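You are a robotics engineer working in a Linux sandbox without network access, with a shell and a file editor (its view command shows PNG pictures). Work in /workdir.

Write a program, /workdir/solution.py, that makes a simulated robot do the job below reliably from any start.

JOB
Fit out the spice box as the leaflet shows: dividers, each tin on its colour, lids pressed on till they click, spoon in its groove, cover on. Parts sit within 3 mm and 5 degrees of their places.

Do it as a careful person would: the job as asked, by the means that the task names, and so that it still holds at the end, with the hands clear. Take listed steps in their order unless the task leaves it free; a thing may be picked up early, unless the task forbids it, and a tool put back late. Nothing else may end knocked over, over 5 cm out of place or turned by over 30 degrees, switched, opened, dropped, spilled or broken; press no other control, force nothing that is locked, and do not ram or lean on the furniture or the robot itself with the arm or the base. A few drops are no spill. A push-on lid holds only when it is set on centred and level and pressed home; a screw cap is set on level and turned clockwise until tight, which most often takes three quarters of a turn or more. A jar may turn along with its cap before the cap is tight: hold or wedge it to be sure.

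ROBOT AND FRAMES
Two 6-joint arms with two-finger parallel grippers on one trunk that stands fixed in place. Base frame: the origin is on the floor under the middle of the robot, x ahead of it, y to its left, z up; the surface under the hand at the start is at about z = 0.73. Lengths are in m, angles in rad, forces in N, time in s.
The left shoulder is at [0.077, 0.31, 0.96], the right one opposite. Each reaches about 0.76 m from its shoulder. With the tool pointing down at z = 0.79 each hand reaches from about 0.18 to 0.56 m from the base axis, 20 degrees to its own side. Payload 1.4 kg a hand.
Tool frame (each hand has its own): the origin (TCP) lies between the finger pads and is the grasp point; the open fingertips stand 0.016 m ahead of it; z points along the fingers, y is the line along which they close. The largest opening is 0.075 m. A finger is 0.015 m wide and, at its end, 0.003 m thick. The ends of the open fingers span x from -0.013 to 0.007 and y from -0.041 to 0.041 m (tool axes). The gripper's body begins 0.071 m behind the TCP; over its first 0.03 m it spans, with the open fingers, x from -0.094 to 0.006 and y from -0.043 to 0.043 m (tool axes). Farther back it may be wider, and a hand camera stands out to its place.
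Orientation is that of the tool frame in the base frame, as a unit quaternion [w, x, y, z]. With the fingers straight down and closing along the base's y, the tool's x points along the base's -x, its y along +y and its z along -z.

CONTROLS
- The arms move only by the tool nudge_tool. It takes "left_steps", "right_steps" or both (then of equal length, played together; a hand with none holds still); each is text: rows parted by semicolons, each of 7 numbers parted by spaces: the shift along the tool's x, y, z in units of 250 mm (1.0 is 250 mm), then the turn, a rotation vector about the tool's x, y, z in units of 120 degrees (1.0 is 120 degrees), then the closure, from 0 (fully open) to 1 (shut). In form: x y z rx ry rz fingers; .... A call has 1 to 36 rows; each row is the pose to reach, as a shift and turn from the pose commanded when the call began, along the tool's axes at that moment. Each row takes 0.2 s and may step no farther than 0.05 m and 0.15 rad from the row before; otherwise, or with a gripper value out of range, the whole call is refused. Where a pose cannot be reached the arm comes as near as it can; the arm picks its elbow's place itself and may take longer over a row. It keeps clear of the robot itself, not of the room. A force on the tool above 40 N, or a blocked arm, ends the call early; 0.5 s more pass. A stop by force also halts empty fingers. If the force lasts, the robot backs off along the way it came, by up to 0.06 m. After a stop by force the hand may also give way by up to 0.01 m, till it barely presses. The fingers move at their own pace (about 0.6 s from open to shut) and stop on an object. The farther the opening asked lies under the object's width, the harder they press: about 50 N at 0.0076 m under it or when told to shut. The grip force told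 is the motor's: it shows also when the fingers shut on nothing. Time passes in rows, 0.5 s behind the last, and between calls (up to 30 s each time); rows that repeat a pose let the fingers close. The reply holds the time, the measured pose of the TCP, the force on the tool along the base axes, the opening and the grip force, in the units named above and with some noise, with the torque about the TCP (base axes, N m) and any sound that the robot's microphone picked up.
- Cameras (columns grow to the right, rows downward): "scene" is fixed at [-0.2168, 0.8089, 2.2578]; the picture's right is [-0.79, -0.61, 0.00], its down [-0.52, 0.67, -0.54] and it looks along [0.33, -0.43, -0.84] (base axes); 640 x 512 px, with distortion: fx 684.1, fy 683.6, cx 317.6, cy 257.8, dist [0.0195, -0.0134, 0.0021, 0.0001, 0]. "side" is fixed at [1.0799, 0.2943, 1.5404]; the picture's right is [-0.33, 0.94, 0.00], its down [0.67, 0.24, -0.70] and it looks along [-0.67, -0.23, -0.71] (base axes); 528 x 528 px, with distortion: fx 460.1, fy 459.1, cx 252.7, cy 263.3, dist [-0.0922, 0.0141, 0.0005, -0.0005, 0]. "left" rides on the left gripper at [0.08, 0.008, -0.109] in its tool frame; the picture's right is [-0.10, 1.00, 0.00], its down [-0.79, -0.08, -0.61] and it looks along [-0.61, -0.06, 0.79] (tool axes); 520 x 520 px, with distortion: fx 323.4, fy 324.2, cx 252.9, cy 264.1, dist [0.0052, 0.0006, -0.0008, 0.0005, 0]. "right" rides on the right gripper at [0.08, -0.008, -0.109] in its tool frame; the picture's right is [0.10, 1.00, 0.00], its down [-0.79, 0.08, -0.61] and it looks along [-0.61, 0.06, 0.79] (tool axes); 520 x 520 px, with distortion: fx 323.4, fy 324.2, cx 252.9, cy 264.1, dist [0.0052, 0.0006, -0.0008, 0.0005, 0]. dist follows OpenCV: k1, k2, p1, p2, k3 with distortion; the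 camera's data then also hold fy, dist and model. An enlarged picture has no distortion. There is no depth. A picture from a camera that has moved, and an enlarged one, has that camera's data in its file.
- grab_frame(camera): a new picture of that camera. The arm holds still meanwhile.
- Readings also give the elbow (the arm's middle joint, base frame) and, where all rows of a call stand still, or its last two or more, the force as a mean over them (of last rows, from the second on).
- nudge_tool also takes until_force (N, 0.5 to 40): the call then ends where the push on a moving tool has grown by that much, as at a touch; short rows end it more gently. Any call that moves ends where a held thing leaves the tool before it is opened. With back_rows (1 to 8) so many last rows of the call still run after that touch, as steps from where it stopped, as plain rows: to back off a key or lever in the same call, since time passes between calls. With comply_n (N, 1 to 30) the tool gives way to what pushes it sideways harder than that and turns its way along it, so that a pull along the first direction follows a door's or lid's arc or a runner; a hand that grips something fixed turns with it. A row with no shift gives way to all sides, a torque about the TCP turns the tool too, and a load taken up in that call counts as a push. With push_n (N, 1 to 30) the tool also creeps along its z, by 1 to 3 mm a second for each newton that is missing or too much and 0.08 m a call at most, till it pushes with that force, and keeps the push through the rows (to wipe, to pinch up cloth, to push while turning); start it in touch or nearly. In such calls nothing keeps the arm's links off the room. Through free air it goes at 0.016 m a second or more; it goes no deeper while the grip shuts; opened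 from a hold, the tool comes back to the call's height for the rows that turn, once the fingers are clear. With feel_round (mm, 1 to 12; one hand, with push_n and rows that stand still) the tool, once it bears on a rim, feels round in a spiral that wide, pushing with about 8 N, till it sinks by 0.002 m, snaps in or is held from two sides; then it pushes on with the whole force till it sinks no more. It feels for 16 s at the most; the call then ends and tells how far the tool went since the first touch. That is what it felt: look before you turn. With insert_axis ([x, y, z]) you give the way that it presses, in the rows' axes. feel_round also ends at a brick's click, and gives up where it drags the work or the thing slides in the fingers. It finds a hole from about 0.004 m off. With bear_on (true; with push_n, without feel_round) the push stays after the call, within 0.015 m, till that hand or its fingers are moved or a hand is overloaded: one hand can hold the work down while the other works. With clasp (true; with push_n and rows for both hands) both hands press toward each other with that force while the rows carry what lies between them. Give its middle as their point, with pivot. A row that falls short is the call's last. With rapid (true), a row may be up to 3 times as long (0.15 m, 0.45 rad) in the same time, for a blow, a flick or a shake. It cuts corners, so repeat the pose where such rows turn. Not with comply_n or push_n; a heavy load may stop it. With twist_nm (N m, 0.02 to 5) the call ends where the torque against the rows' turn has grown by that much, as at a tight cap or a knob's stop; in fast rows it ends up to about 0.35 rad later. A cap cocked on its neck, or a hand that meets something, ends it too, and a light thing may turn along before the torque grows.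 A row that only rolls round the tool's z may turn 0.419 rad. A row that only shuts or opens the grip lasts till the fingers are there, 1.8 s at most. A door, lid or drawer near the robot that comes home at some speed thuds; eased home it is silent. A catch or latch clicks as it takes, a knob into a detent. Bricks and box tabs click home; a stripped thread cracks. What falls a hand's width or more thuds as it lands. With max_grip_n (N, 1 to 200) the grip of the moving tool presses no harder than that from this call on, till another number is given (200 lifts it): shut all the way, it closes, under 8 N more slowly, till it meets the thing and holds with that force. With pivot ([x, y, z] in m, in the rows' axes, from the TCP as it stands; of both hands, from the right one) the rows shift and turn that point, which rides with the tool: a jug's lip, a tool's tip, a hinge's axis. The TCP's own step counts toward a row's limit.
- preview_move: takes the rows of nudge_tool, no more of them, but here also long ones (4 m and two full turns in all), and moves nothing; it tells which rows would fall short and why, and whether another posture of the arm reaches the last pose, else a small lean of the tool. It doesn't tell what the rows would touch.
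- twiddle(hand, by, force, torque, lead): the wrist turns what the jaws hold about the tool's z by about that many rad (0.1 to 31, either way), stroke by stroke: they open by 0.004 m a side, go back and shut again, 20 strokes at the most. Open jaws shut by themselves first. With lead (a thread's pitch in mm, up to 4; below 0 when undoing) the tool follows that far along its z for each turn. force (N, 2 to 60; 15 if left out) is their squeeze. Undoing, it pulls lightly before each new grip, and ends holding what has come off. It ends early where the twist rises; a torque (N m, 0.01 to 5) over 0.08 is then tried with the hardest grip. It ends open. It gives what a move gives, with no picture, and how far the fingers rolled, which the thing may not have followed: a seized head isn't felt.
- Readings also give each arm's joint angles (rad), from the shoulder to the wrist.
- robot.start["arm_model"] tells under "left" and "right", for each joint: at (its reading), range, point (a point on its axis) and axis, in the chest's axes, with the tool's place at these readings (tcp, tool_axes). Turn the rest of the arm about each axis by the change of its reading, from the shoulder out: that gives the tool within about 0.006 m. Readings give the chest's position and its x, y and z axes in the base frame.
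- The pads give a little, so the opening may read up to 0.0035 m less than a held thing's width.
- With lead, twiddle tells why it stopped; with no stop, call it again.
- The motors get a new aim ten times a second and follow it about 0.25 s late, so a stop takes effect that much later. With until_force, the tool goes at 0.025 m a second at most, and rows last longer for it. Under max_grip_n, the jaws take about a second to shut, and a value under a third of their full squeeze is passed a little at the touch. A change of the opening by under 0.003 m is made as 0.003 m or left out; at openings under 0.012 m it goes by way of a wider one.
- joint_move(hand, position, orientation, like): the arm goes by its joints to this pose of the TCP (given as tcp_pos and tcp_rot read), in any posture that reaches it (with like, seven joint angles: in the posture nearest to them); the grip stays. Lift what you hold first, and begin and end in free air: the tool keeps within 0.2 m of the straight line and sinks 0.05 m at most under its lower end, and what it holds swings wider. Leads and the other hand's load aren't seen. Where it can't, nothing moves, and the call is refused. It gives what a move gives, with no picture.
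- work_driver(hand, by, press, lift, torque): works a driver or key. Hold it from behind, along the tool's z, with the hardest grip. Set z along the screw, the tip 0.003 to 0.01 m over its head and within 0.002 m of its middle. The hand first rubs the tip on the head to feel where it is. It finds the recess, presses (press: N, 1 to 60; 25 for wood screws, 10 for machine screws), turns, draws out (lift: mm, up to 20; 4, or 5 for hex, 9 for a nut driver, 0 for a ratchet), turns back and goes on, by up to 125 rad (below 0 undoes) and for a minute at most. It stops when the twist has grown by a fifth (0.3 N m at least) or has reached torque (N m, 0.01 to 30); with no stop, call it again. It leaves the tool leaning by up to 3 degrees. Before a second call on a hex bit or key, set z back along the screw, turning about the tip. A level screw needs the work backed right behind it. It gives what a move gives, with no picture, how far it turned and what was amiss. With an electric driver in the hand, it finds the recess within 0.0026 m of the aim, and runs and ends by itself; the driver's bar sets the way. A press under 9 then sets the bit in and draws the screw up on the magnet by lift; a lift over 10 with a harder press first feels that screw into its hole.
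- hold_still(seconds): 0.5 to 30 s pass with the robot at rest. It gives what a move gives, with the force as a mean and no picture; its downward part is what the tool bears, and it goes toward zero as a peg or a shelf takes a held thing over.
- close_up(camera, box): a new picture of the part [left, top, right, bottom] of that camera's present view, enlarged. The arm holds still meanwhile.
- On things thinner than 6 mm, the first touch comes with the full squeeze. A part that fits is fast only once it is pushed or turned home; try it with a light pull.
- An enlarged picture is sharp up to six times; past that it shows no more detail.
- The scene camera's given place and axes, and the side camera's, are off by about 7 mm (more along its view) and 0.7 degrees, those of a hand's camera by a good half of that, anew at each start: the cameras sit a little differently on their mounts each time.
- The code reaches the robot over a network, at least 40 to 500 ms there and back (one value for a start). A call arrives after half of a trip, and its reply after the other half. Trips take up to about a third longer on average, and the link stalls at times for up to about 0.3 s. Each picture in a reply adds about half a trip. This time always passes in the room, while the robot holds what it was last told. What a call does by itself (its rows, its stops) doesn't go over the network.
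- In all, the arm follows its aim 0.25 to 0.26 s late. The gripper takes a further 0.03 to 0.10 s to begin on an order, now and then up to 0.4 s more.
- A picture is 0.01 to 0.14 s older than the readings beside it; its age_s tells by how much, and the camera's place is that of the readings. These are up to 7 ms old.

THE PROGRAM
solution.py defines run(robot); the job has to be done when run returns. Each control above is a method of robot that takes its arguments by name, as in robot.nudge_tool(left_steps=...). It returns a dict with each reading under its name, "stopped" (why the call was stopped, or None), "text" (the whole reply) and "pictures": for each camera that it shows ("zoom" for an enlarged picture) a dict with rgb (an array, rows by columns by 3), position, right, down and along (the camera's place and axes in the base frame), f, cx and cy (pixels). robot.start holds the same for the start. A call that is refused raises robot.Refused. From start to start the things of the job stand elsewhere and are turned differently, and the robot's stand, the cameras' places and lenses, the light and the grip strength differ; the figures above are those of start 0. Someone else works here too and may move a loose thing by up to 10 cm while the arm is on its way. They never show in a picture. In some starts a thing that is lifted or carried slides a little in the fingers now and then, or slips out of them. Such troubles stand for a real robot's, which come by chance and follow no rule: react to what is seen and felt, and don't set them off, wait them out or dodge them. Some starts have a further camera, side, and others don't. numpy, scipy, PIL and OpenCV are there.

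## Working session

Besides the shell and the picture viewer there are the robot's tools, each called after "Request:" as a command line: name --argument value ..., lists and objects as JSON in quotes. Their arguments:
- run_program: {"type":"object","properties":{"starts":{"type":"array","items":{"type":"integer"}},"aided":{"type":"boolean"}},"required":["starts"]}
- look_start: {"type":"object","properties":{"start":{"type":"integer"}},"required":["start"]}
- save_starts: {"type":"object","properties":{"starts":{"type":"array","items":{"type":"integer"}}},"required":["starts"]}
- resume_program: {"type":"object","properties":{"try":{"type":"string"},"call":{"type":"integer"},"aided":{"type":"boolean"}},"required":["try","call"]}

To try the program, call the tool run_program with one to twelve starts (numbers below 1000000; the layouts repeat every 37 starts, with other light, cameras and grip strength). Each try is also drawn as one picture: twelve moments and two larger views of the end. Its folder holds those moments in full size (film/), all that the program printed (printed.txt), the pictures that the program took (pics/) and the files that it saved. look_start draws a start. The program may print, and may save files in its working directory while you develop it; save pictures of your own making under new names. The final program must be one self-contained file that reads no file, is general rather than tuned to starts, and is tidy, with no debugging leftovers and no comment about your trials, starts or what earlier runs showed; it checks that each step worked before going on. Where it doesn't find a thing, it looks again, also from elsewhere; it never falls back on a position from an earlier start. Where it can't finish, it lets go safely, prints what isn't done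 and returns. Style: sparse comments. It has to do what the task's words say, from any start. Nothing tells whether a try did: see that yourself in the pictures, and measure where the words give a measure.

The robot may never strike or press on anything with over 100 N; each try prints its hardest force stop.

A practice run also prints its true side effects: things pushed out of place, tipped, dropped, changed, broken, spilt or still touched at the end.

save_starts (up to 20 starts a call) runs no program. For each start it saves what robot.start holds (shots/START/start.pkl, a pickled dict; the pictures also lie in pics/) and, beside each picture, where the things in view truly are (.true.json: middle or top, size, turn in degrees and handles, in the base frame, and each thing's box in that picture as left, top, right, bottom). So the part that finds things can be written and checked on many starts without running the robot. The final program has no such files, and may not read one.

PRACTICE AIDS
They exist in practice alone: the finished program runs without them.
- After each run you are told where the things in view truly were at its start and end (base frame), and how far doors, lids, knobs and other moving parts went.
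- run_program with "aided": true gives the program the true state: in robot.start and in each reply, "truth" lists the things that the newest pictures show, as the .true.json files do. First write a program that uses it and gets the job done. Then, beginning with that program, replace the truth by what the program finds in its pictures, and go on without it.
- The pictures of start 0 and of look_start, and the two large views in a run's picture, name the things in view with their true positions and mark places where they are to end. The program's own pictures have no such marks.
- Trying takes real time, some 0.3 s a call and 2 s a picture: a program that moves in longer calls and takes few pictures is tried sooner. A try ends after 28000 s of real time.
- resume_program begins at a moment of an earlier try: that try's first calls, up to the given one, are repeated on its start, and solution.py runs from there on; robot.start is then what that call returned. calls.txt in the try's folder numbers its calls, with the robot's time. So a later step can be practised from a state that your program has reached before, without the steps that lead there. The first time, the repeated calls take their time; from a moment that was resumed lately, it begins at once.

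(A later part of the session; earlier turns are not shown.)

View /workdir/tmp/a.png

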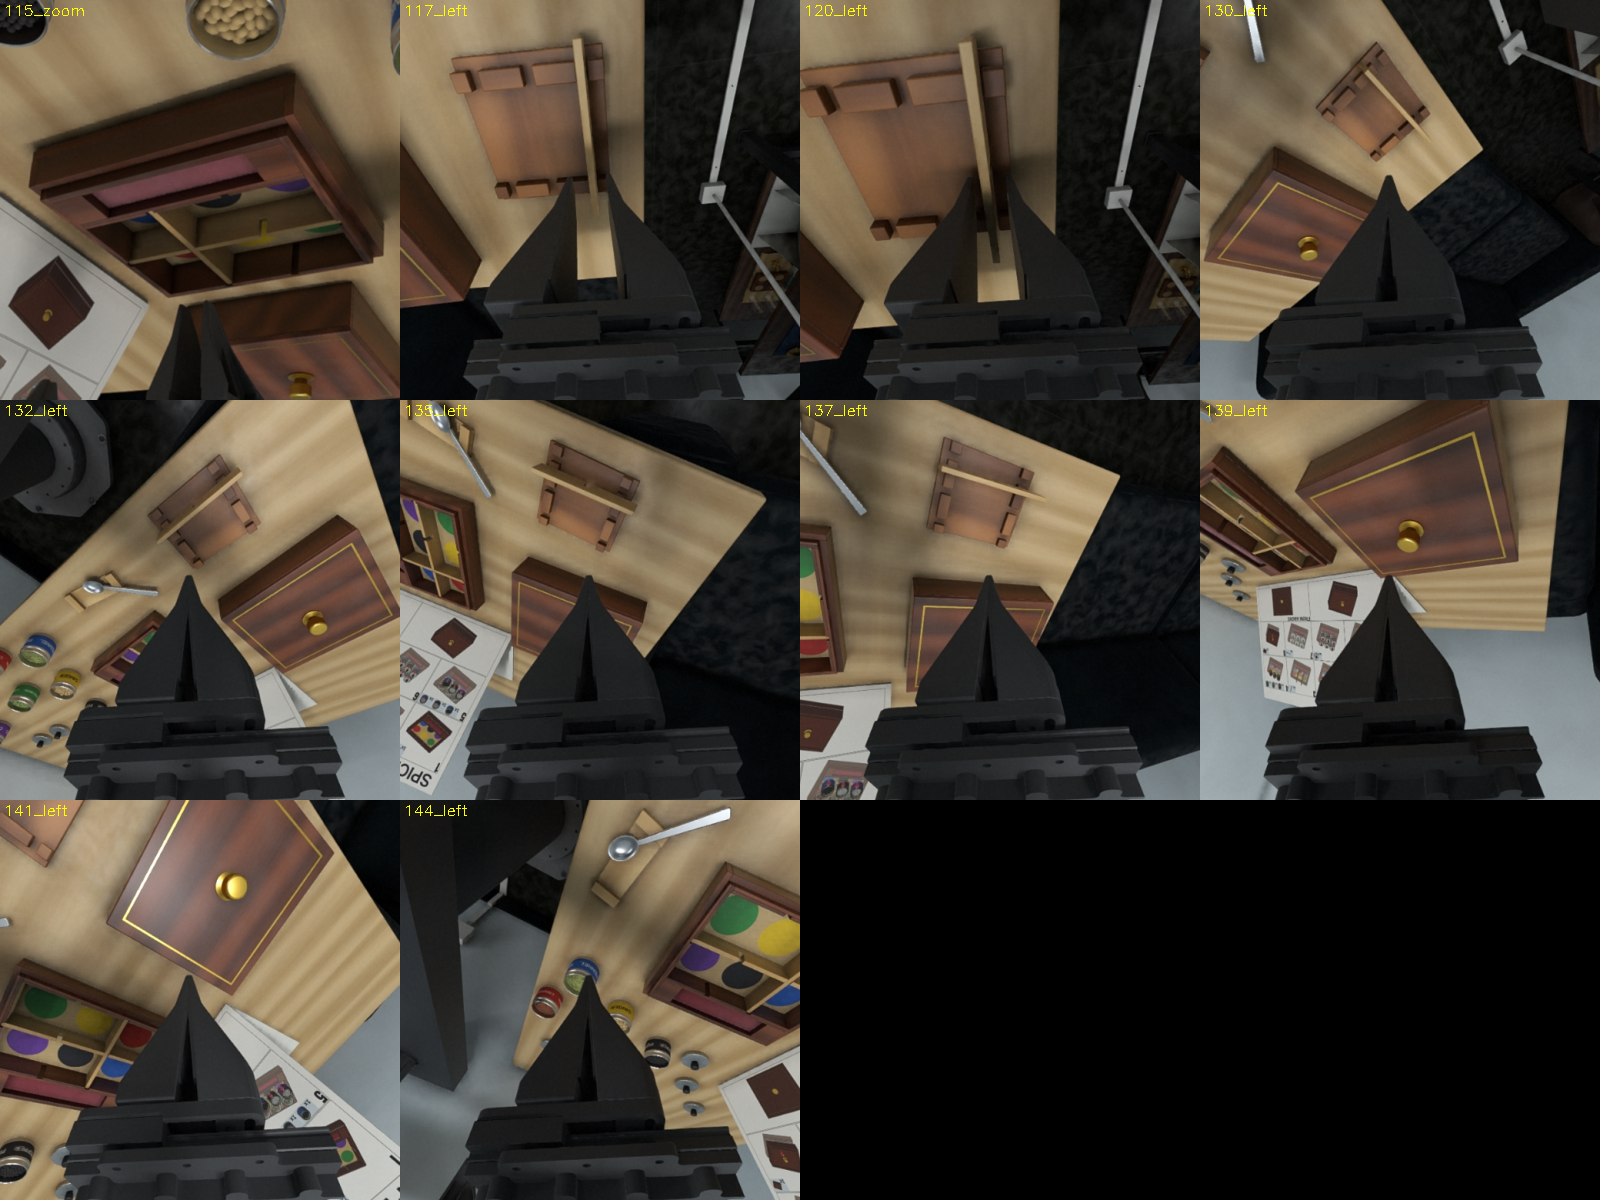

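```bash
cd /workdir && sed -n 450,585p src/job.py
```

```text
        arm, thing = trip.arm, trip.thing
        goal, arm.skew = trip.target @ inv(trip.held), np.eye(4)
        try:
            self.travel(arm, arm.nearest(raised(goal, 0.055)))
            arm.descend(raised(goal, -0.004), 0.03)
        except Trouble:
            self.world.mishaps += [goal] * 3
            raise
        self.let_go(trip)
        thing.put(flat(*thing.T[:2, 3], TABLE, yaw_of(thing.T)))

    def shed(self, trip):
        """Put the held thing down on the table, where it was taken if there is no better spot."""
        spots = self.spots(trip.thing) + [trip.thing.home] * (trip.thing is self.world.cover)
        ways = [efforts(self.world, trip.arm, trip.thing, [trip.grasp], spot, True)[0] for spot in spots]
        trip.target = min(ways + [(9, trip.source)], key=lambda way: way[0])[1]
        self.put_down(trip)

    # Watching the work in the box

    def overview(self, trip):
        """A picture of the box from the hand that watches."""
        arm = trip.arm
        view = self.other(arm).zoom(apply(self.world.box.T, lattice((-0.105, -0.11, -0.01), (0.105, 0.075, 0.06), 0.1)))
        for part in gripper_parts(arm.reading("opening")):
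            view.block(apply(arm.pose(), part), 0.005)
        return view

    def see_box(self, trip, view, sigma, search):
        """The box's pose according to this view."""
        world, box = self.world, self.world.box
        fixed = {divider: divider.seat for divider in world.dividers if divider.done}
        if trip.thing is world.cover:
            fixed.update({t: inv(box.T) @ t.T for t in world.tins + world.lids})
        scene = world.scene(box, *fixed)
        if trip.arm.holding:
            scene.append((trip.thing.shape, trip.arm.pose() @ trip.held))
        shape = Group([(box.shape, np.eye(4))] + [(thing.shape, T) for thing, T in fixed.items()])
        fit = Fit([view], shape, box.T, sigma, scene, search)
        self.said += " %.2f/%d " % (fit.support, fit.count) + mm(untwist(inv(box.T) @ fit.T))  #dev
        self.debug.append(fit)  #dev
        if fit.support < 0.3:
            note(self.said); snap(self, self.debug)  #dev
            raise Missing(box)
        return fit.T

    def align(self, view, seen, lasting):
        """Set a view right in which the box was seen at this pose."""
        shift = self.world.box.T @ inv(seen)
        view.T, view.tool = shift @ view.T, shift @ view.tool
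        if lasting:
            view.arm.skew = shift @ view.arm.skew

    def views(self, trip, anew=False):
        """A picture from the working hand and one from the other, each set right by the box.

        At first the working hand tells where the box stands; after that the still one tells how it moves.
        """
        self.said, self.debug = "", []  #dev
        box, own, far = self.world.box, trip.arm.look(), self.overview(trip)
        first, second = (own, far) if anew else (far, own)
        seen = self.see_box(trip, first, *(ELSEWHERE if anew else NUDGED))
        box.put(upright(frame(np.r_[seen[:2, 3], box.T[2, 3]], seen[:3, :3])))
        self.align(first, seen, anew)
        self.align(second, self.see_box(trip, second, *(ASKEW if anew else STEADY)), True)
        trip.views = own, far
        return own, far

    def see_cover(self, trip):
        """The cover's pose from its seat; the box, which it hides, is taken to stand still."""
        arm, cover, view = trip.arm, trip.thing, self.overview(trip)
        guesses = [arm.pose() @ trip.held] if arm.holding else [cover.T, self.world.box.T @ trip.seat]
        searches = [0.012, 0.012, 0, 0, 0, 0.03], [0.004, 0.004, 0.005, 0.05, 0.05, 0]
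        fit = max((Fit([view], cover.shape, T, [0.01] * 3 + [0.03] * 3, search=search)
                   for T in guesses for search in searches), key=lambda f: f.count)
        X = inv(self.world.box.T @ trip.seat) @ fit.T
        snap(self, [fit])  #dev
        note("  obs", mm(untwist(X)), "| %.2f/%d" % (fit.support, fit.count), mm(untwist(inv(guesses[0]) @ fit.T)), "| F", arm.reading("wrist_force")[2], "c", self.link.robot.count())  #dev
        if fit.support < 0.5:
            raise Missing(cover)
        trip.held, trip.views = inv(arm.pose()) @ fit.T, [view]
        return X

    def observe(self, trip, anew=False):
        """The held thing's pose from its seat."""
        world, thing = self.world, trip.thing
        if thing is world.cover:
            return self.see_cover(trip)
        views = self.views(trip, anew)
        long, fits = len(thing.symmetry) < 3, []
        sigma, search = ROLLED if thing is world.spoon else LOOSE
        guesses = [(0.7 - 4 * abs(slip), slip, sigma, np.multiply(search, wide))
                   for slip, wide in [(0, 1), (0, 3)] + [(x, 2) for x in (0.012, -0.012, 0.024, -0.024, 0.036, -0.036) if long]]
        if long and not anew:
            guesses = [(1.0, 0, *FIRM[thing.kind])] + (guesses if thing is world.spoon else [(0.9, 0, *SWIVELLED)])
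        for worth, slip, sigma, search in guesses:
            tool = inv(trip.held @ flat(slip, 0))
            pinch = flat(*apply(tool, [0, 0, 0.007]), np.arctan2(-tool[0, 1], tool[1, 1]))
            fit = Fit(views, thing.shape, views[0].tool @ inv(tool), sigma, world.scene(), search, FINE, 0.03, pinch)
            fits.append((fit.count * worth, fit))
            if fit.support > (0.65 if long else 0.55):
                break
        fit = max(fits, key=lambda found: found[0])[1]
        if thing is world.spoon:
            fit.T = thing.stand(fit.T)
        trip.held = inv(views[0].tool) @ fit.T
        X = inv(world.box.T @ trip.seat) @ fit.T
        snap(self, self.debug + [fit])  #dev
        note("  obs", mm(untwist(X)), "| %.2f/%d" % (fit.support, fit.count), mm(untwist(trip.grasp.T @ trip.held)), "|" + self.said, "| F", trip.arm.reading("wrist_force")[2], "c", self.link.robot.count())  #dev
        self.record(trip, "obs", X, fit)  #dev
        return X

    def record(self, trip, tag, X, fit):  #dev
        import pickle  #dev
        pickle.dump((tag, self.link.robot.count(), trip.thing.name, trip.arm.name, trip.seat, X, self.world.box.T, fit.support, [(v.T, v.tool) for v in trip.views], {t.name: (inv(self.world.box.T) @ t.T, t.done) for t in self.world.box.load()[1:]}), open("rec.pkl", "ab"))  #dev

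    def refit(self, trip, thing):
        """Place anew a thing that stands level in the box; returns False where it plainly does not stand there."""
        world = self.world
        scene = world.scene(thing, thing.tin)
        if trip.arm.holding:
            scene.append((trip.thing.shape, trip.views[0].tool @ trip.held))
        fit = Fit(trip.views, thing.shape, thing.T, [0.002, 0.002, 0.0001, 0.001, 0.001, 0.001], scene,
                  [0.003, 0.003, 0, 0, 0, 0], FINE, 0.03)
        if fit.count > 40 and fit.support > 0.45:
            world.stow(thing, frame(np.r_[fit.T[:2, 3], thing.T[2, 3]], thing.T[:3, :3]))
        self.said += " %.2f/%d:%.1f,%.1f" % (fit.support, fit.count, *(world.offset(thing)[:2, 3] * 1000))  #dev
        return fit.support > 0.28 or fit.sought < 100

    def check(self, trip):
        """See where the thing has come to rest, and whether the tins still stand in their places."""
        world, thing = self.world, trip.thing
        if thing is world.cover:
            X = self.see_cover(trip)
            thing.done = seated(X, 0.004) and np.hypot(*X[:2, 3]) < 0.012
            world.stow(thing, world.box.T @ trip.seat @ (np.eye(4) if thing.done else X))
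```

```bash
cd /workdir && cat src/hunt.py && cat src/things.py
```

```text
from find import *  #dev


def level(material, points, z, weight, normal=UP):
    return material, np.insert(points, 2, z, 1), np.tile(normal, (len(points), 1)), weight


def band(material, r, heights, weight):
    a = np.linspace(0, 2 * np.pi, 10, endpoint=False)
    out = np.tile(np.column_stack([np.cos(a), np.sin(a), 0 * a]), (len(heights), 1))
    return material, r * out + np.outer(np.repeat(heights, len(a)), UP), out, weight


class Skin:
    """A thing's look from any side, as groups of points with their material, normals and weight.

    Its heart is a point that shows one of its first two materials from most sides; it may lie tipped by up to `tumble`.
    """

    def __init__(self, heart, tumble, *groups):
        self.heart, self.tumble, self.groups = np.array(heart), tumble, groups
        self.materials = {group[0] for group in groups if not group[0].startswith("not ")}


def tin_skin(colour):
    filling = FILLINGS[colour]
    return Skin((0, 0, 0.021), 2.0, band(colour, 0.0237, (0.011, 0.019, 0.028), 0.4),
                level("shaded " + filling, disc(0.016, 0.008), 0.037, 0.2), level("mirror", disc(0.016, 0.008), 0, 0.15, -UP),
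                band("not " + colour, 0.023, (0.002, 0.038), 0.15), band("not " + colour, 0.034, (0.019,), 0.1),
                level("not shaded " + filling, disc(0.024, 0.008, 0.022), 0.041, 0.1))


LID_SKIN = Skin((0, 0, 0.008), 1.2, level("steel", disc(0.021, 0.007, 0.013), 0.008, 0.45),
                level("knob", disc(0.003, 0.003), 0.023, 0.15), band("knob", 0.006, (0.018,), 0.15),
                level("not steel", disc(0.034, 0.0085, 0.03), 0.004, 0.25))
SPOON_SKIN = Skin((0.038, 0, 0.005), 0.8, level("steel", patch(-0.05, 0.02, 0, 0, 0.007), 0.003, 0.35),
                  level("steel", disc(0.007, 0.007) + [0.038, 0], 0.005, 0.3),
                  level("not steel", bars(0.032, (-0.01, 0.01), 0.016) - [0.018, 0], 0.003, 0.25),
                  level("not steel", np.array([[-0.06, 0], [0.06, 0], [0.038, 0.016], [0.038, -0.016]]), 0.004, 0.1))
COVER_SKIN = Skin((0, 0, 0.068), 0.5, level("brass", disc(0.006, 0.006), 0.072, 0.35), band("brass", 0.009, (0.066,), 0.25),
                  level("brown", disc(0.03, 0.008, 0.02), 0.05, 0.4))


class Hunt:
    """The search for a thing that may lie anyhow, by the colours that its skin would show in the views.

    What lies in the hull of one of the sets of points `known` tells nothing.
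    """

    def __init__(self, skin, views, known):
        self.skin, self.rng, self.maps = skin, np.random.default_rng(0), []
        for view in views:
            maps = {m: likeness(view, m, slice(None)).reshape(view.h, view.w) for m in skin.materials}
            maps.update({"not " + m: 1 - like for m, like in maps.items()})
            maps["any"] = cv2.blur(np.maximum(*(maps[group[0]] * group[3] for group in skin.groups[:2])), (7, 7))
            view = copy.copy(view)
            view.blocked = view.blocked.copy()
            for P in known:
                view.block(P, 0.004)
            self.maps.append((view, maps))

    def look(self, material, P, N=None):
        """For each row of points: how like the material they are where they show, and how much of them shows."""
        like = seen = 0
        for view, maps in self.maps:
            uv = view.project(P)
            u, v = (np.clip(uv[..., k] + 0.5, 0, view.w - 1).astype(int) for k in (0, 1))
            shows = view.clear(uv) * (1 if N is None else np.clip(np.sum(N * unit(view.T[:3, 3] - P), -1) - 0.2, 0, 1))
            like, seen = like + np.mean(shows * maps[material][v, u], -1), seen + np.mean(shows, -1)
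        return (like + 0.012) / (seen + 0.03), seen

    def scores(self, hearts, R):
        total, possible = 0.0, True
        for material, P, N, weight in self.skin.groups:
            P = hearts[:, None] + (P - self.skin.heart) @ R.transpose(0, 2, 1)
            total = total + weight * np.log(self.look(material, P, N @ R.transpose(0, 2, 1))[0] + 0.03)
            if material in self.skin.materials:
                possible &= P[..., 2].min(1) > TABLE - 0.008
        return np.exp(total - 0.06 * np.linalg.norm(R[:, :2, 2], axis=1)) * possible

    def turns(self, spread):
        return Rotation.from_rotvec(self.rng.normal(size=spread.shape) * spread).as_matrix()

    def seek(self, places, count=6):
        """The likeliest poses with the heart near one of these places, each with its score."""
        like, seen = self.look("any", places[:, None])
        places = places[np.argsort(-like * np.minimum(seen, 2))[:300]]
        found = []
        for tipped in self.skin.tumble * np.array([0.05, 0.2, 0.4, 0.8]):
            hearts = np.repeat(places, 40, 0) + self.rng.uniform(-0.003, 0.003, (40 * len(places), 3))
            R = self.turns(np.tile([0.7 * tipped, 0.7 * tipped, 0], (len(hearts), 1)))
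            R = R @ self.turns(np.tile([0, 0, 9.0], (len(hearts), 1)))
            best = np.argsort(-self.scores(hearts, R) * (R[:, 2, 2] > np.cos(self.skin.tumble)))[:15]
            found.append((hearts[best], R[best]))
        hearts, R = (np.concatenate(c) for c in zip(*found))
        for size in 0.8 ** np.arange(9):
            spread = np.tile(np.outer(np.linspace(0, size, 50), np.ones(3)), (len(R), 1))
            tried = np.repeat(hearts, 50, 0) + self.rng.normal(size=spread.shape) * 0.005 * spread
            turned = np.repeat(R, 50, 0) @ self.turns(0.2 * spread)
            scores = self.scores(tried, turned).reshape(-1, 50)
            best = scores.argmax(1) + 50 * np.arange(len(R))
            hearts, R, scores = tried[best], turned[best], scores.max(1)
        chosen = []
        for k in np.argsort(-scores):
            if all(np.linalg.norm(hearts[k] - hearts[j]) > 0.012 or R[k, :, 2] @ R[j, :, 2] < 0.95 for j in chosen):
                chosen.append(k)
        return [(scores[k], frame(hearts[k] - R[k] @ self.skin.heart, R[k])) for k in chosen[:count]]
from hunt import *  #dev

RESTING = [0.02, 0.02, 0.002, 0.004, 0.004, 0.3]
FALLEN = [0.01, 0.01, 0.01, 0.15, 0.15, 0.15]


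def turns(count, period=2 * np.pi):
    return np.arange(count) * period / count


# For each kind of thing that is not round: the turns at which to seek its pattern, and the poses that look alike in it.
SWEEPS = {"box": (turns(60), [np.eye(4)]),
          "rack": (turns(24, np.pi), [flat(0, y, 0, yaw) for y in (0, 0.034, -0.034) for yaw in turns(2)]),
          "spoon": (turns(90), [flat(0, 0, 0, yaw) for yaw in turns(2)]),
          "cover": (turns(24, np.pi), [flat(0, 0, 0, yaw) for yaw in turns(2, np.pi)])}
INSET = {"box": 0.02, "rack": 0.02, "cover": 0.02, "spoon": 0.0025}


class Thing:
    """Something on the table, with its pose T while that is known, and its seat in the box if it has one.

    It is astray while it lies tipped or on top of something.
    """

    def __init__(self, kind, shape, pattern=None, radius=0.024, symmetry=24, seat=None, name=None, skin=None):
        self.kind, self.name, self.shape, self.pattern, self.skin = kind, name or kind, shape, pattern, skin
        self.radius, self.symmetry, self.seat = radius, turns(symmetry), seat
        self.T = self.last = self.home = self.tin = None
        self.done = self.fast = self.astray = False
        self.tries, self.faults, self.riders = 0, 0, {}

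    def put(self, T):
        self.T = T
        for rider, seat in self.riders.items():
            rider.put(None if T is None else T @ seat)

    def stand(self, T):
        """T without the tilt that the thing would not keep in a grip."""
        return T if self.astray and self.kind in ("tin", "lid", "cover") else upright(T, self.kind == "spoon")

    def carry(self, rider, T):
        self.riders[rider] = inv(self.T) @ T
        rider.put(T)

    def load(self):
        """This thing and all that it carries."""
        return [self] + [t for rider in self.riders for t in rider.load()]

    def turned_round(self, T):
        """The pose with the ends of a tin swapped, and its label where it was."""
        return T @ frame([0, 0, 0.0385], rot([np.pi, 0, 0]))

    def outline(self, T):
        """The shape to fit at the pose T."""
        if self.kind == "tin" and T[2, 2] < 0.9:
            return tin_shape(self.colour, True)

        def parts(thing, T):
            return [(thing.shape, T)] + [p for rider, seat in thing.riders.items() for p in parts(rider, T @ seat)]
        return Group(parts(self, np.eye(4)))


class World:
    """The things, where they stand, and the room that they leave."""

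    def __init__(self):
        self.box = Thing("box", box_shape(), FRAME_PATTERN, 0.1, 1)
        self.rack = Thing("rack", rack_shape(), RACK_PATTERN, 0.055, 1)
        self.leaflet = Thing("leaflet", leaflet_shape(), LEAFLET_PATTERN, 0.2, 1)
        self.dividers = [Thing("divider", divider_shape(0.09, (-0.03, 0.03)), None, 0.09, 2, flat(0, 0), "long divider")]
        self.dividers += [Thing("divider", divider_shape(0.06), None, 0.06, 2, flat(x, 0, 0, np.pi / 2), "short divider")
                          for x in (0.03, -0.03)]
        self.tins = [Thing("tin", tin_shape(colour), tin_pattern(colour), seat=flat(*at), name=f"{colour} tin",
                           skin=tin_skin(colour))
                     for colour, at in SPOTS.items()]
        for tin, colour in zip(self.tins, SPOTS):
            tin.colour = colour
        self.lids = [Thing("lid", lid_shape(), LID_PATTERN, skin=LID_SKIN) for _ in SPOTS]
        self.spoon = Thing("spoon", spoon_shape(), SPOON_PATTERN, 0.054, 1, flat(0, -0.079, 0.02), skin=SPOON_SKIN)
        self.cover = Thing("cover", cover_shape(), COVER_PATTERN, 0.13, 2, flat(0, -0.0182, 0.02), skin=COVER_SKIN)
        self.rack.riders = {d: flat(0, y, 0.006) for d, y in zip(self.dividers, (0.034, 0, -0.034))}
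        self.parts = [*self.dividers, *self.tins, *self.lids, self.spoon, self.cover]
        self.things = [self.box, self.leaflet, self.rack, *self.parts]
        self.edge, self.mishaps = AREA[2], []

    def todo(self):
        return [t for t in self.parts if not t.done]

    def filled(self):
        """The world as it will be with the lidded tins in the box."""
        later = copy.copy(self)
        later.things = [self.box, self.leaflet, self.cover, *map(copy.copy, self.tins)]
        for tin in later.things[3:]:
            tin.T = self.box.T @ tin.seat @ flat(0, 0, 0.016)
        return later

    def take(self, thing):
        for t in self.things:
            t.riders.pop(thing, None)
        thing.put(None)
        thing.astray = False

    def lose(self, thing):
        if thing.T is not None:
            thing.last = thing.T
        self.take(thing)

    def stow(self, thing, T):
        """Note that a thing stands at T in the box; a lid that is fast has taken its tin along."""
        if thing.fast:
            self.box.carry(thing.tin, T @ flat(0, 0, -NECK))
        (thing.tin or self.box).carry(thing, T)

    def offset(self, thing):
        return inv(self.box.T @ thing.seat) @ thing.T

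    def placed(self, thing):
        """Whether a thing stands near enough to its seat; the slots centre a divider that is down in them."""
        X = self.offset(thing)
        turned = len(thing.symmetry) < 3 and abs(wrap(yaw_of(X), 2 * np.pi / len(thing.symmetry))) > 0.065
        near = 0.004 if thing.kind == "divider" else min(0.0019 + 0.0001 * thing.tries, 0.0025)
        return not turned and np.hypot(*X[:2, 3]) < near

    def misgiving(self, T):
        """What speaks against a pose of the tool that is like one at which something went wrong."""
        cost = 0.0
        for bad in self.mishaps:
            X = inv(bad) @ T
            tips = (np.sum(X[:3, 3] ** 2) + 0.02 ** 2 * (1 - X[1, 1] ** 2)) / 0.013 ** 2
            cost += 0.5 * np.exp(-tips) * (1 + np.exp(-(3 - np.trace(X[:3, :3])) / 0.2 ** 2))
        return cost

    def others(self, *these):
        return [t for t in self.things if t.T is not None and t not in these]

    def scene(self, *without):
        return [(t.shape, t.T) for t in self.others(self.leaflet, *without)]

    def around(self, thing, T):
        """Shapes and poses of what may hide a thing at T."""
        return [(t.shape, t.T) for t in self.others(self.leaflet, thing.tin, *thing.load())
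                if np.linalg.norm(t.T[:2, 3] - T[:2, 3]) < t.radius + thing.radius + 0.1]

    def distance(self, P, things):
        gap = np.full(len(P), 1.0)
        for t in things:
            near = np.linalg.norm(P[:, :2] - t.T[:2, 3], axis=1) < 1.5 * t.radius + 0.09
            if near.any():
                gap[near] = np.minimum(gap[near], t.shape.distance(apply(inv(t.T), P[near])))
        return gap

    def clearance(self, P, room, *ignored):
        """The least gap between points, less the room that each wants, and anything around."""
        fixed = np.minimum(P[:, 1] - self.edge + 0.01, P[:, 2] - TABLE + 0.006)
        return float(np.min(np.minimum(fixed, self.distance(P, self.others(*ignored))) - room))

    def headroom(self, T):
        """The gap between a hand at T, with what it may hold, and the leaflet or the wall."""
        P = apply(T, np.vstack([hand_points(0.075)[0][::3], lattice((-0.025,) * 3, (0.025, 0.025, 0.04), 0.03)]))
        leaflet = [] if self.leaflet.T is None else [self.leaflet]
        return float(min(self.distance(P, leaflet).min(), P[:, 1].min() - self.edge))

    def best_views(self, thing, T, views, count):
        def worth(view):
            P = apply(T, thing.shape.rows[::4, 0])
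            seen = view.clear(view.project(P)) & (apply(inv(view.T), P)[:, 2] > 0.03)
            return seen.mean() ** 2 * unit(view.T[:3, 3] - T[:3, 3])[2] / np.linalg.norm(view.T[:3, 3] - T[:3, 3])
        return [v for v in sorted(views, key=worth, reverse=True)[:count] if worth(v) > 0.05]

    def fit(self, thing, T, view, within=0.012, turn=0.08):
        """Fit a thing that stands on the table to one view."""
        sigma = np.array(FALLEN if thing.astray else RESTING)
        if len(thing.symmetry) > 2:
            sigma[5], turn = 0.001, 0
        if thing is self.spoon and within > 0.015:
            sigma[2:5] = 0.005, 0.1, 0.15
        search = [within, within, within / 2 * thing.astray, 0, 0, turn]
        return Fit([view], thing.outline(T), T, sigma, self.around(thing, T), search)

    def locate(self, thing, plan):
        """Find a thing in the plan's views; returns how sure that is, or 0 where it is not found."""
        solid = self.others(thing, self.spoon, *self.dividers)

        def taken(xy):
            P = np.column_stack([xy, np.full(len(xy), TABLE + 0.005)])
            return (self.distance(P, solid) < INSET.get(thing.kind, 0.012)) | (xy[:, 1] < self.edge - 0.01)

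        yaws, doubts = SWEEPS.get(thing.kind, ([0.0], [np.eye(4)]))
        sure, places = 0.0, plan.seek(thing.pattern, yaws, 9, taken=taken)
        for k, (score, x, y, yaw) in enumerate(places):
            if score < max(0.42, 0.75 * places[0][0]) or k > 2 and sure > 0.4:
                break
            for doubt in doubts:
                T = flat(x, y, TABLE + FLOOR * (thing is self.box), yaw) @ doubt
                fits = [self.fit(thing, T, view, 0.018, 0.12) for view in self.best_views(thing, T, plan.views, 2)]
                fits = [f for f in fits if f.count > 12 and self.distance(f.T[None, :3, 3] + 0.005 * UP, solid) > 0]
                if fits and score * np.mean([f.support for f in fits]) > sure:
                    sure, best = score * np.mean([f.support for f in fits]), max(fits, key=lambda f: f.support * f.count ** 0.5)
        thing.sure = sure  #dev
        if sure < 0.2:
            return 0.0
        again = self.fit(thing, thing.stand(best.T), best.traces[0].view, 0.018, 0.04)
        thing.put(thing.stand(max(best, again, key=lambda f: f.support).T))
        return sure

    def guesses(self, thing, views, centre):
        """Poses near this point in which a thing may have come to rest, each with a score."""
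        others, found = self.others(thing, thing.fast and thing.tin), [] if thing.T is None else [(0.7, thing.T)]
        if thing.last is not None and thing.last[2, 3] < TABLE + 0.06:
            found += [(0.7, thing.last), (0.7, flat(*thing.last[:2, 3], TABLE + FLOOR, yaw_of(thing.last)))]
        if thing.skin:
            places = lattice(np.r_[centre[:2] - 0.15, TABLE + 0.005], np.r_[centre[:2] + 0.15, TABLE + 0.135], 0.008)
            alike = [apply(t.T, t.shape.rows[:, 0]) for t in others if t.kind in ("tin", "lid")]
            if thing.kind == "tin":
                found.append((0.7, self.box.T @ thing.seat))
                alike.append(apply(self.box.T @ thing.seat, np.insert(disc(0.023, 0.004), 2, 0, 1)))
            hunted = Hunt(thing.skin, views, alike).seek(places[self.distance(places, others) > 0.001])
            found += self.cover_guesses([T for _, T in hunted], views) if thing is self.cover else hunted
        return found

    def cover_guesses(self, poses, views):
        """The likeliest poses of the cover that have its knob where one of these has it."""
        knob, fits = frame(COVER_SKIN.heart), []
        stages = ([0, 0, 0, 0.3, 0.3, 0.3], (0.008, 0.006)), ([0.008, 0.008, 0.015, 0, 0, 0], (0.005, 0.003, 0.002))
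        for T, view, yaw in itertools.product(poses, views, turns(6, np.pi)):
            T = flat(*apply(T, COVER_SKIN.heart), yaw) @ inv(knob)
            for search, reach in stages:
                fit = Fit([view], self.cover.shape, T, [0.02] * 3 + [0.3] * 3, (), search, reach, about=knob)
                T = fit.T
            fits.append(fit)
        return [(0.8, fit.T) for fit in sorted(fits, key=lambda f: -f.count * f.support)[:3]]

    def hunt(self, thing, views, centre):
        """Find a thing that may have fallen near this point; returns how sure that is, or 0 where it is not found."""
        others, thing.astray = self.others(thing, thing.fast and thing.tin), True
        sigma = np.r_[FALLEN[:5], FALLEN[5] if len(thing.symmetry) < 3 else 0.001]

        def tried(score, T):
            scene, shape = self.around(thing, T), thing.outline(T)
            for search in ([0.004, 0.004, 0.006, 0.1, 0.1, 0], [0.002, 0.002, 0.002, 0.05, 0.05, 0]):
                T = Fit(views, shape, T, sigma, scene, search, (0.004, 0.003, 0.002)).T
            fits = [Fit([view], shape, T, sigma / 5, scene) for view in views]
            P = apply(T, thing.shape.rows[:, 0])
            gaps = np.minimum(self.distance(P, others), P[:, 2] - TABLE)
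            rests = P[:, 2].min() > TABLE - 0.009 and gaps.min() < 0.016 and self.distance(P.mean(0)[None], others) > -0.004
            worth = score * sum(f.count for f in fits) / (sum(f.sought for f in fits) + 20) * bool(rests)
            self.tried.append((score, worth, gaps.min(), T, fits))  #dev
            return worth, score, T

        found = [tried(*guess) for guess in self.guesses(thing, views, centre)]
        sure, score, T = max(found, key=lambda f: f[0], default=(0, 0, None))
        if sure and thing.kind == "tin" and T[2, 2] < 0.5:
            sure, score, T = max((sure, score, T), tried(score, thing.turned_round(T)), key=lambda f: f[0])
        if sure < (0.22 if thing.kind in ("tin", "divider") else 0.4):
            thing.astray = False
            return 0.0
        thing.astray = T[2, 2] < np.cos(0.08) or T[2, 3] > TABLE + 0.006 or not thing.skin
        thing.put(T if thing.astray else flat(*T[:2, 3], TABLE, yaw_of(T)))
        return sure

    def review(self, thing, views):
        """Place anew what a thing may have struck as it fell."""
        for t in self.others(thing, self.box, self.leaflet, *self.box.load(), *self.dividers):
            if np.linalg.norm(t.T[:2, 3] - thing.T[:2, 3]) < 0.1 + t.radius + thing.radius:
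                fits = [self.fit(t, t.T, view, 0.018) for view in self.best_views(t, t.T, views, 2)]
                fit = max(fits, key=lambda f: f.count, default=None)
                if fit and fit.count > 30 and fit.support > 0.55:
                    t.put(t.stand(fit.T))

    def find_room(self, views):
        """Find the leaflet, and the table's right edge, just behind which stands the wall."""
        plan = Plan(views, (*AREA[:1], 0.95, -0.7, 0.6), 0.008, 0.25)
        _, x, y, yaw = plan.seek(LEAFLET_PATTERN, np.linspace(-0.6, 0.6, 31))[0]
        self.leaflet.put(flat(x, y, TABLE, yaw))
        rows = (plan.xy[:, 0, 0] > 0.3) & (plan.xy[:, 0, 0] < 0.7)
        wood = np.percentile(plan.layer("table", 0.0)[rows], 70, axis=0) > 0.5
        self.edge = plan.xy[0, np.argmax(wood), 1]
```

```bash
cd /workdir && cat src/devkit.py pipeline.py 2>/dev/null | head -150; ls . src tmp | head -150; cat build.py; cat drops.py 2>/dev/null || cat src/drops.py
```

```text
import sys; sys.path.insert(0,'/workdir')
from devkit import *
from job import *
@harness
def run(R):
    J=begin(R)
    try: J.work()
    except Trouble as t: print('STOPPED',t)
    J.leave()
    print('left:',[t.name for t in J.world.todo()])
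.:
__pycache__
aims.py
build.py
ck
ck_old
dev0.py
dev1.py
devkit.py
drops.py
dry.py
dv.py
final.py
lg.py
off.py
pics
pipeline.py
py
runs
shots
solution.py
src
src_v1
src_v2
src_v3
src_v4
src_v5
src_v6
src_v7
src_v8
src_v9
start0
tmp

src:
__pycache__
arm.py
calib.py
core.py
find.py
fit.py
grasps.py
hunt.py
job.py
kin.py
main.py
plan0.py
shapes.py
things.py
tones.py

tmp:
a.jpg
a.png
a.txt
a4.pkl
acc.py
b.jpg
b.png
b.txt
b1.py
b2.py
b3.py
b_043_start20.png
b_043_start9.png
ba.pkl
ba.py
bed.pkl
bed.py
c.png
c1.py
c11.png
c12.png
c20.png
c21.png
ck.py
cv.py
d0248.png
d1.py
d2.py
d3.py
d4.py
d5.py
d6.py
dn.py
dr.py
dry0.pkl
e1.py
e2.py
e3.py
e4.py
e5.py
e6.py
e60.py
e61.py
e62.py
e63.py
e64.py
e65.py
e66.py
e7.py
ed.py
ev.py
ev2.py
f1.py
f2.py
f3.py
fin.py
final_v1.py
final_v2.py
final_v3.py
finger.pkl
guard.pkl
guard_open.pkl
guard_shut.pkl
h1.py
h2.py
h3.py
h4.py
h5.py
h6.py
h7.py
hd.py
hd_divider.pkl
hd_spoon.pkl
homes.npy
hs.py
ik1.py
ik2.py
k.py
k1.pkl
k1.py
k2.py
k3.py
k4.py
kd.pkl
kin0.py
kp.py
kp2.py
lh.py
lids37.pkl
lids37.py
log.pkl
m1.py
m2.py
m3.py
m4.py
m5.py
m6.py
m_left_0.jpg
import re
HEAD='''"""Fit out the spice box: dividers, tins, lids, spoon and cover.

Things are found by their colours and then placed exactly by fitting their edges in the hand cameras' pictures.
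One hand carries each part while the other one's camera watches it go into the box.
"""
'''
PARTS=[('core','Geometry and pictures'),('kin','Kinematics'),('fit','Fitting shapes to pictures'),('tones','Colours'),('shapes','Shapes'),
 ('find','Seeking things'),('hunt','Seeking things that have fallen'),('things','The things on the table'),('arm','Moving an arm'),('calib','Calibration'),('plan0','Poses to look from'),('grasps','Grasps'),('job','The job'),('main',None)]
out=HEAD
for k,(name,title) in enumerate(PARTS):
    lines=[l for l in open(f'/workdir/src/{name}.py').read().split('\n') if not l.rstrip().endswith('#dev')]
    text='\n'.join(lines).strip('\n')+'\n'
    if k==0:
        i=text.index('\nUP ='); out+=text[:i]+f'\n# {title}\n'+text[i:]
    else:
        out+='\n\n'+(f'# {title}\n\n' if title else '')+text
out=re.sub(r'\n{4,}','\n\n\n',out)
assert '#dev' not in out and 'note(' not in out and 'self.said' not in out
compile(out,'solution.py','exec'); open('/workdir/final.py','w').write(out); print(out.count('\n'),'lines; longest',max(map(len,out.split('\n'))))
import sys; sys.path.insert(0,'/workdir')
from devkit import *
from job import *
class Seq:
    def __init__(s,v): s.v=list(v)
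    def __format__(s,f): return format(s.v.pop(0),f)
def inject(J,p,seed):
    rng=np.random.default_rng(seed); plain=Job.travel; had=set()
    def travel(self,arm,T):
        trip=self.trip
        if not(arm.holding and trip.thing.kind!='divider' and id(trip.thing) not in had and rng.random()<p[trip.thing.kind]): return plain(self,arm,T)
        def follow(path):
            del arm.follow
            if not 6<len(path)<34: return arm.follow(path)
            had.add(id(trip.thing)); ks=np.arange(3,len(path)-3)
            P=np.array([apply(path[k+1]@trip.held,[0,0,0]) for k in ks]); P[:,2]=TABLE+.004
            gap=self.world.distance(P,self.world.others()); w=np.where(gap<.015,3.,1.); k=rng.choice(ks,p=w/w.sum())
            rows=[arm.order(X) for X in path[:k+2]]; rows+=[rows[-1]]*4
            op=1-(trip.grasp.width+.008)/OPEN
            text='; '.join(' '.join(f'{v:.5f}' for v in [*untwist(inv(arm.aim)@X)/ROW,op if k<=i<k+3 else 1]) for i,X in enumerate(rows[:36]))
            try: self.link.call('nudge_tool',**{arm.name+'_steps':text})
            except Trouble: return arm.follow(path)
            arm.aim=rows[:36][-1]; note('DROP',trip.thing.name,'c',self.link.robot.count()); arm.grip(0)
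        arm.follow=follow
        return plain(self,arm,T)
    Job.travel=travel
@harness
def run(R):
    J=begin(R); which(R) in(11,13,23) or inject(J,dict(tin=.3,lid=.45,spoon=.9,cover=.9),int(R.start["left_tcp_pos"][0]*1e4)+1)
    while J.world.todo():
        try: J.work()
        except Trouble as t:
            print('STOPPED',t); note('STOPPED',t)
            if J.holding():
                with contextlib.suppress(Trouble): J.shed(J.trip)
            t=J.world.todo()[0]; t.done=True
            if t.kind=='tin': J.world.box.carry(t,J.world.box.T@t.seat); break
    J.leave()
    print('left:',[t.name for t in J.world.todo()])
```

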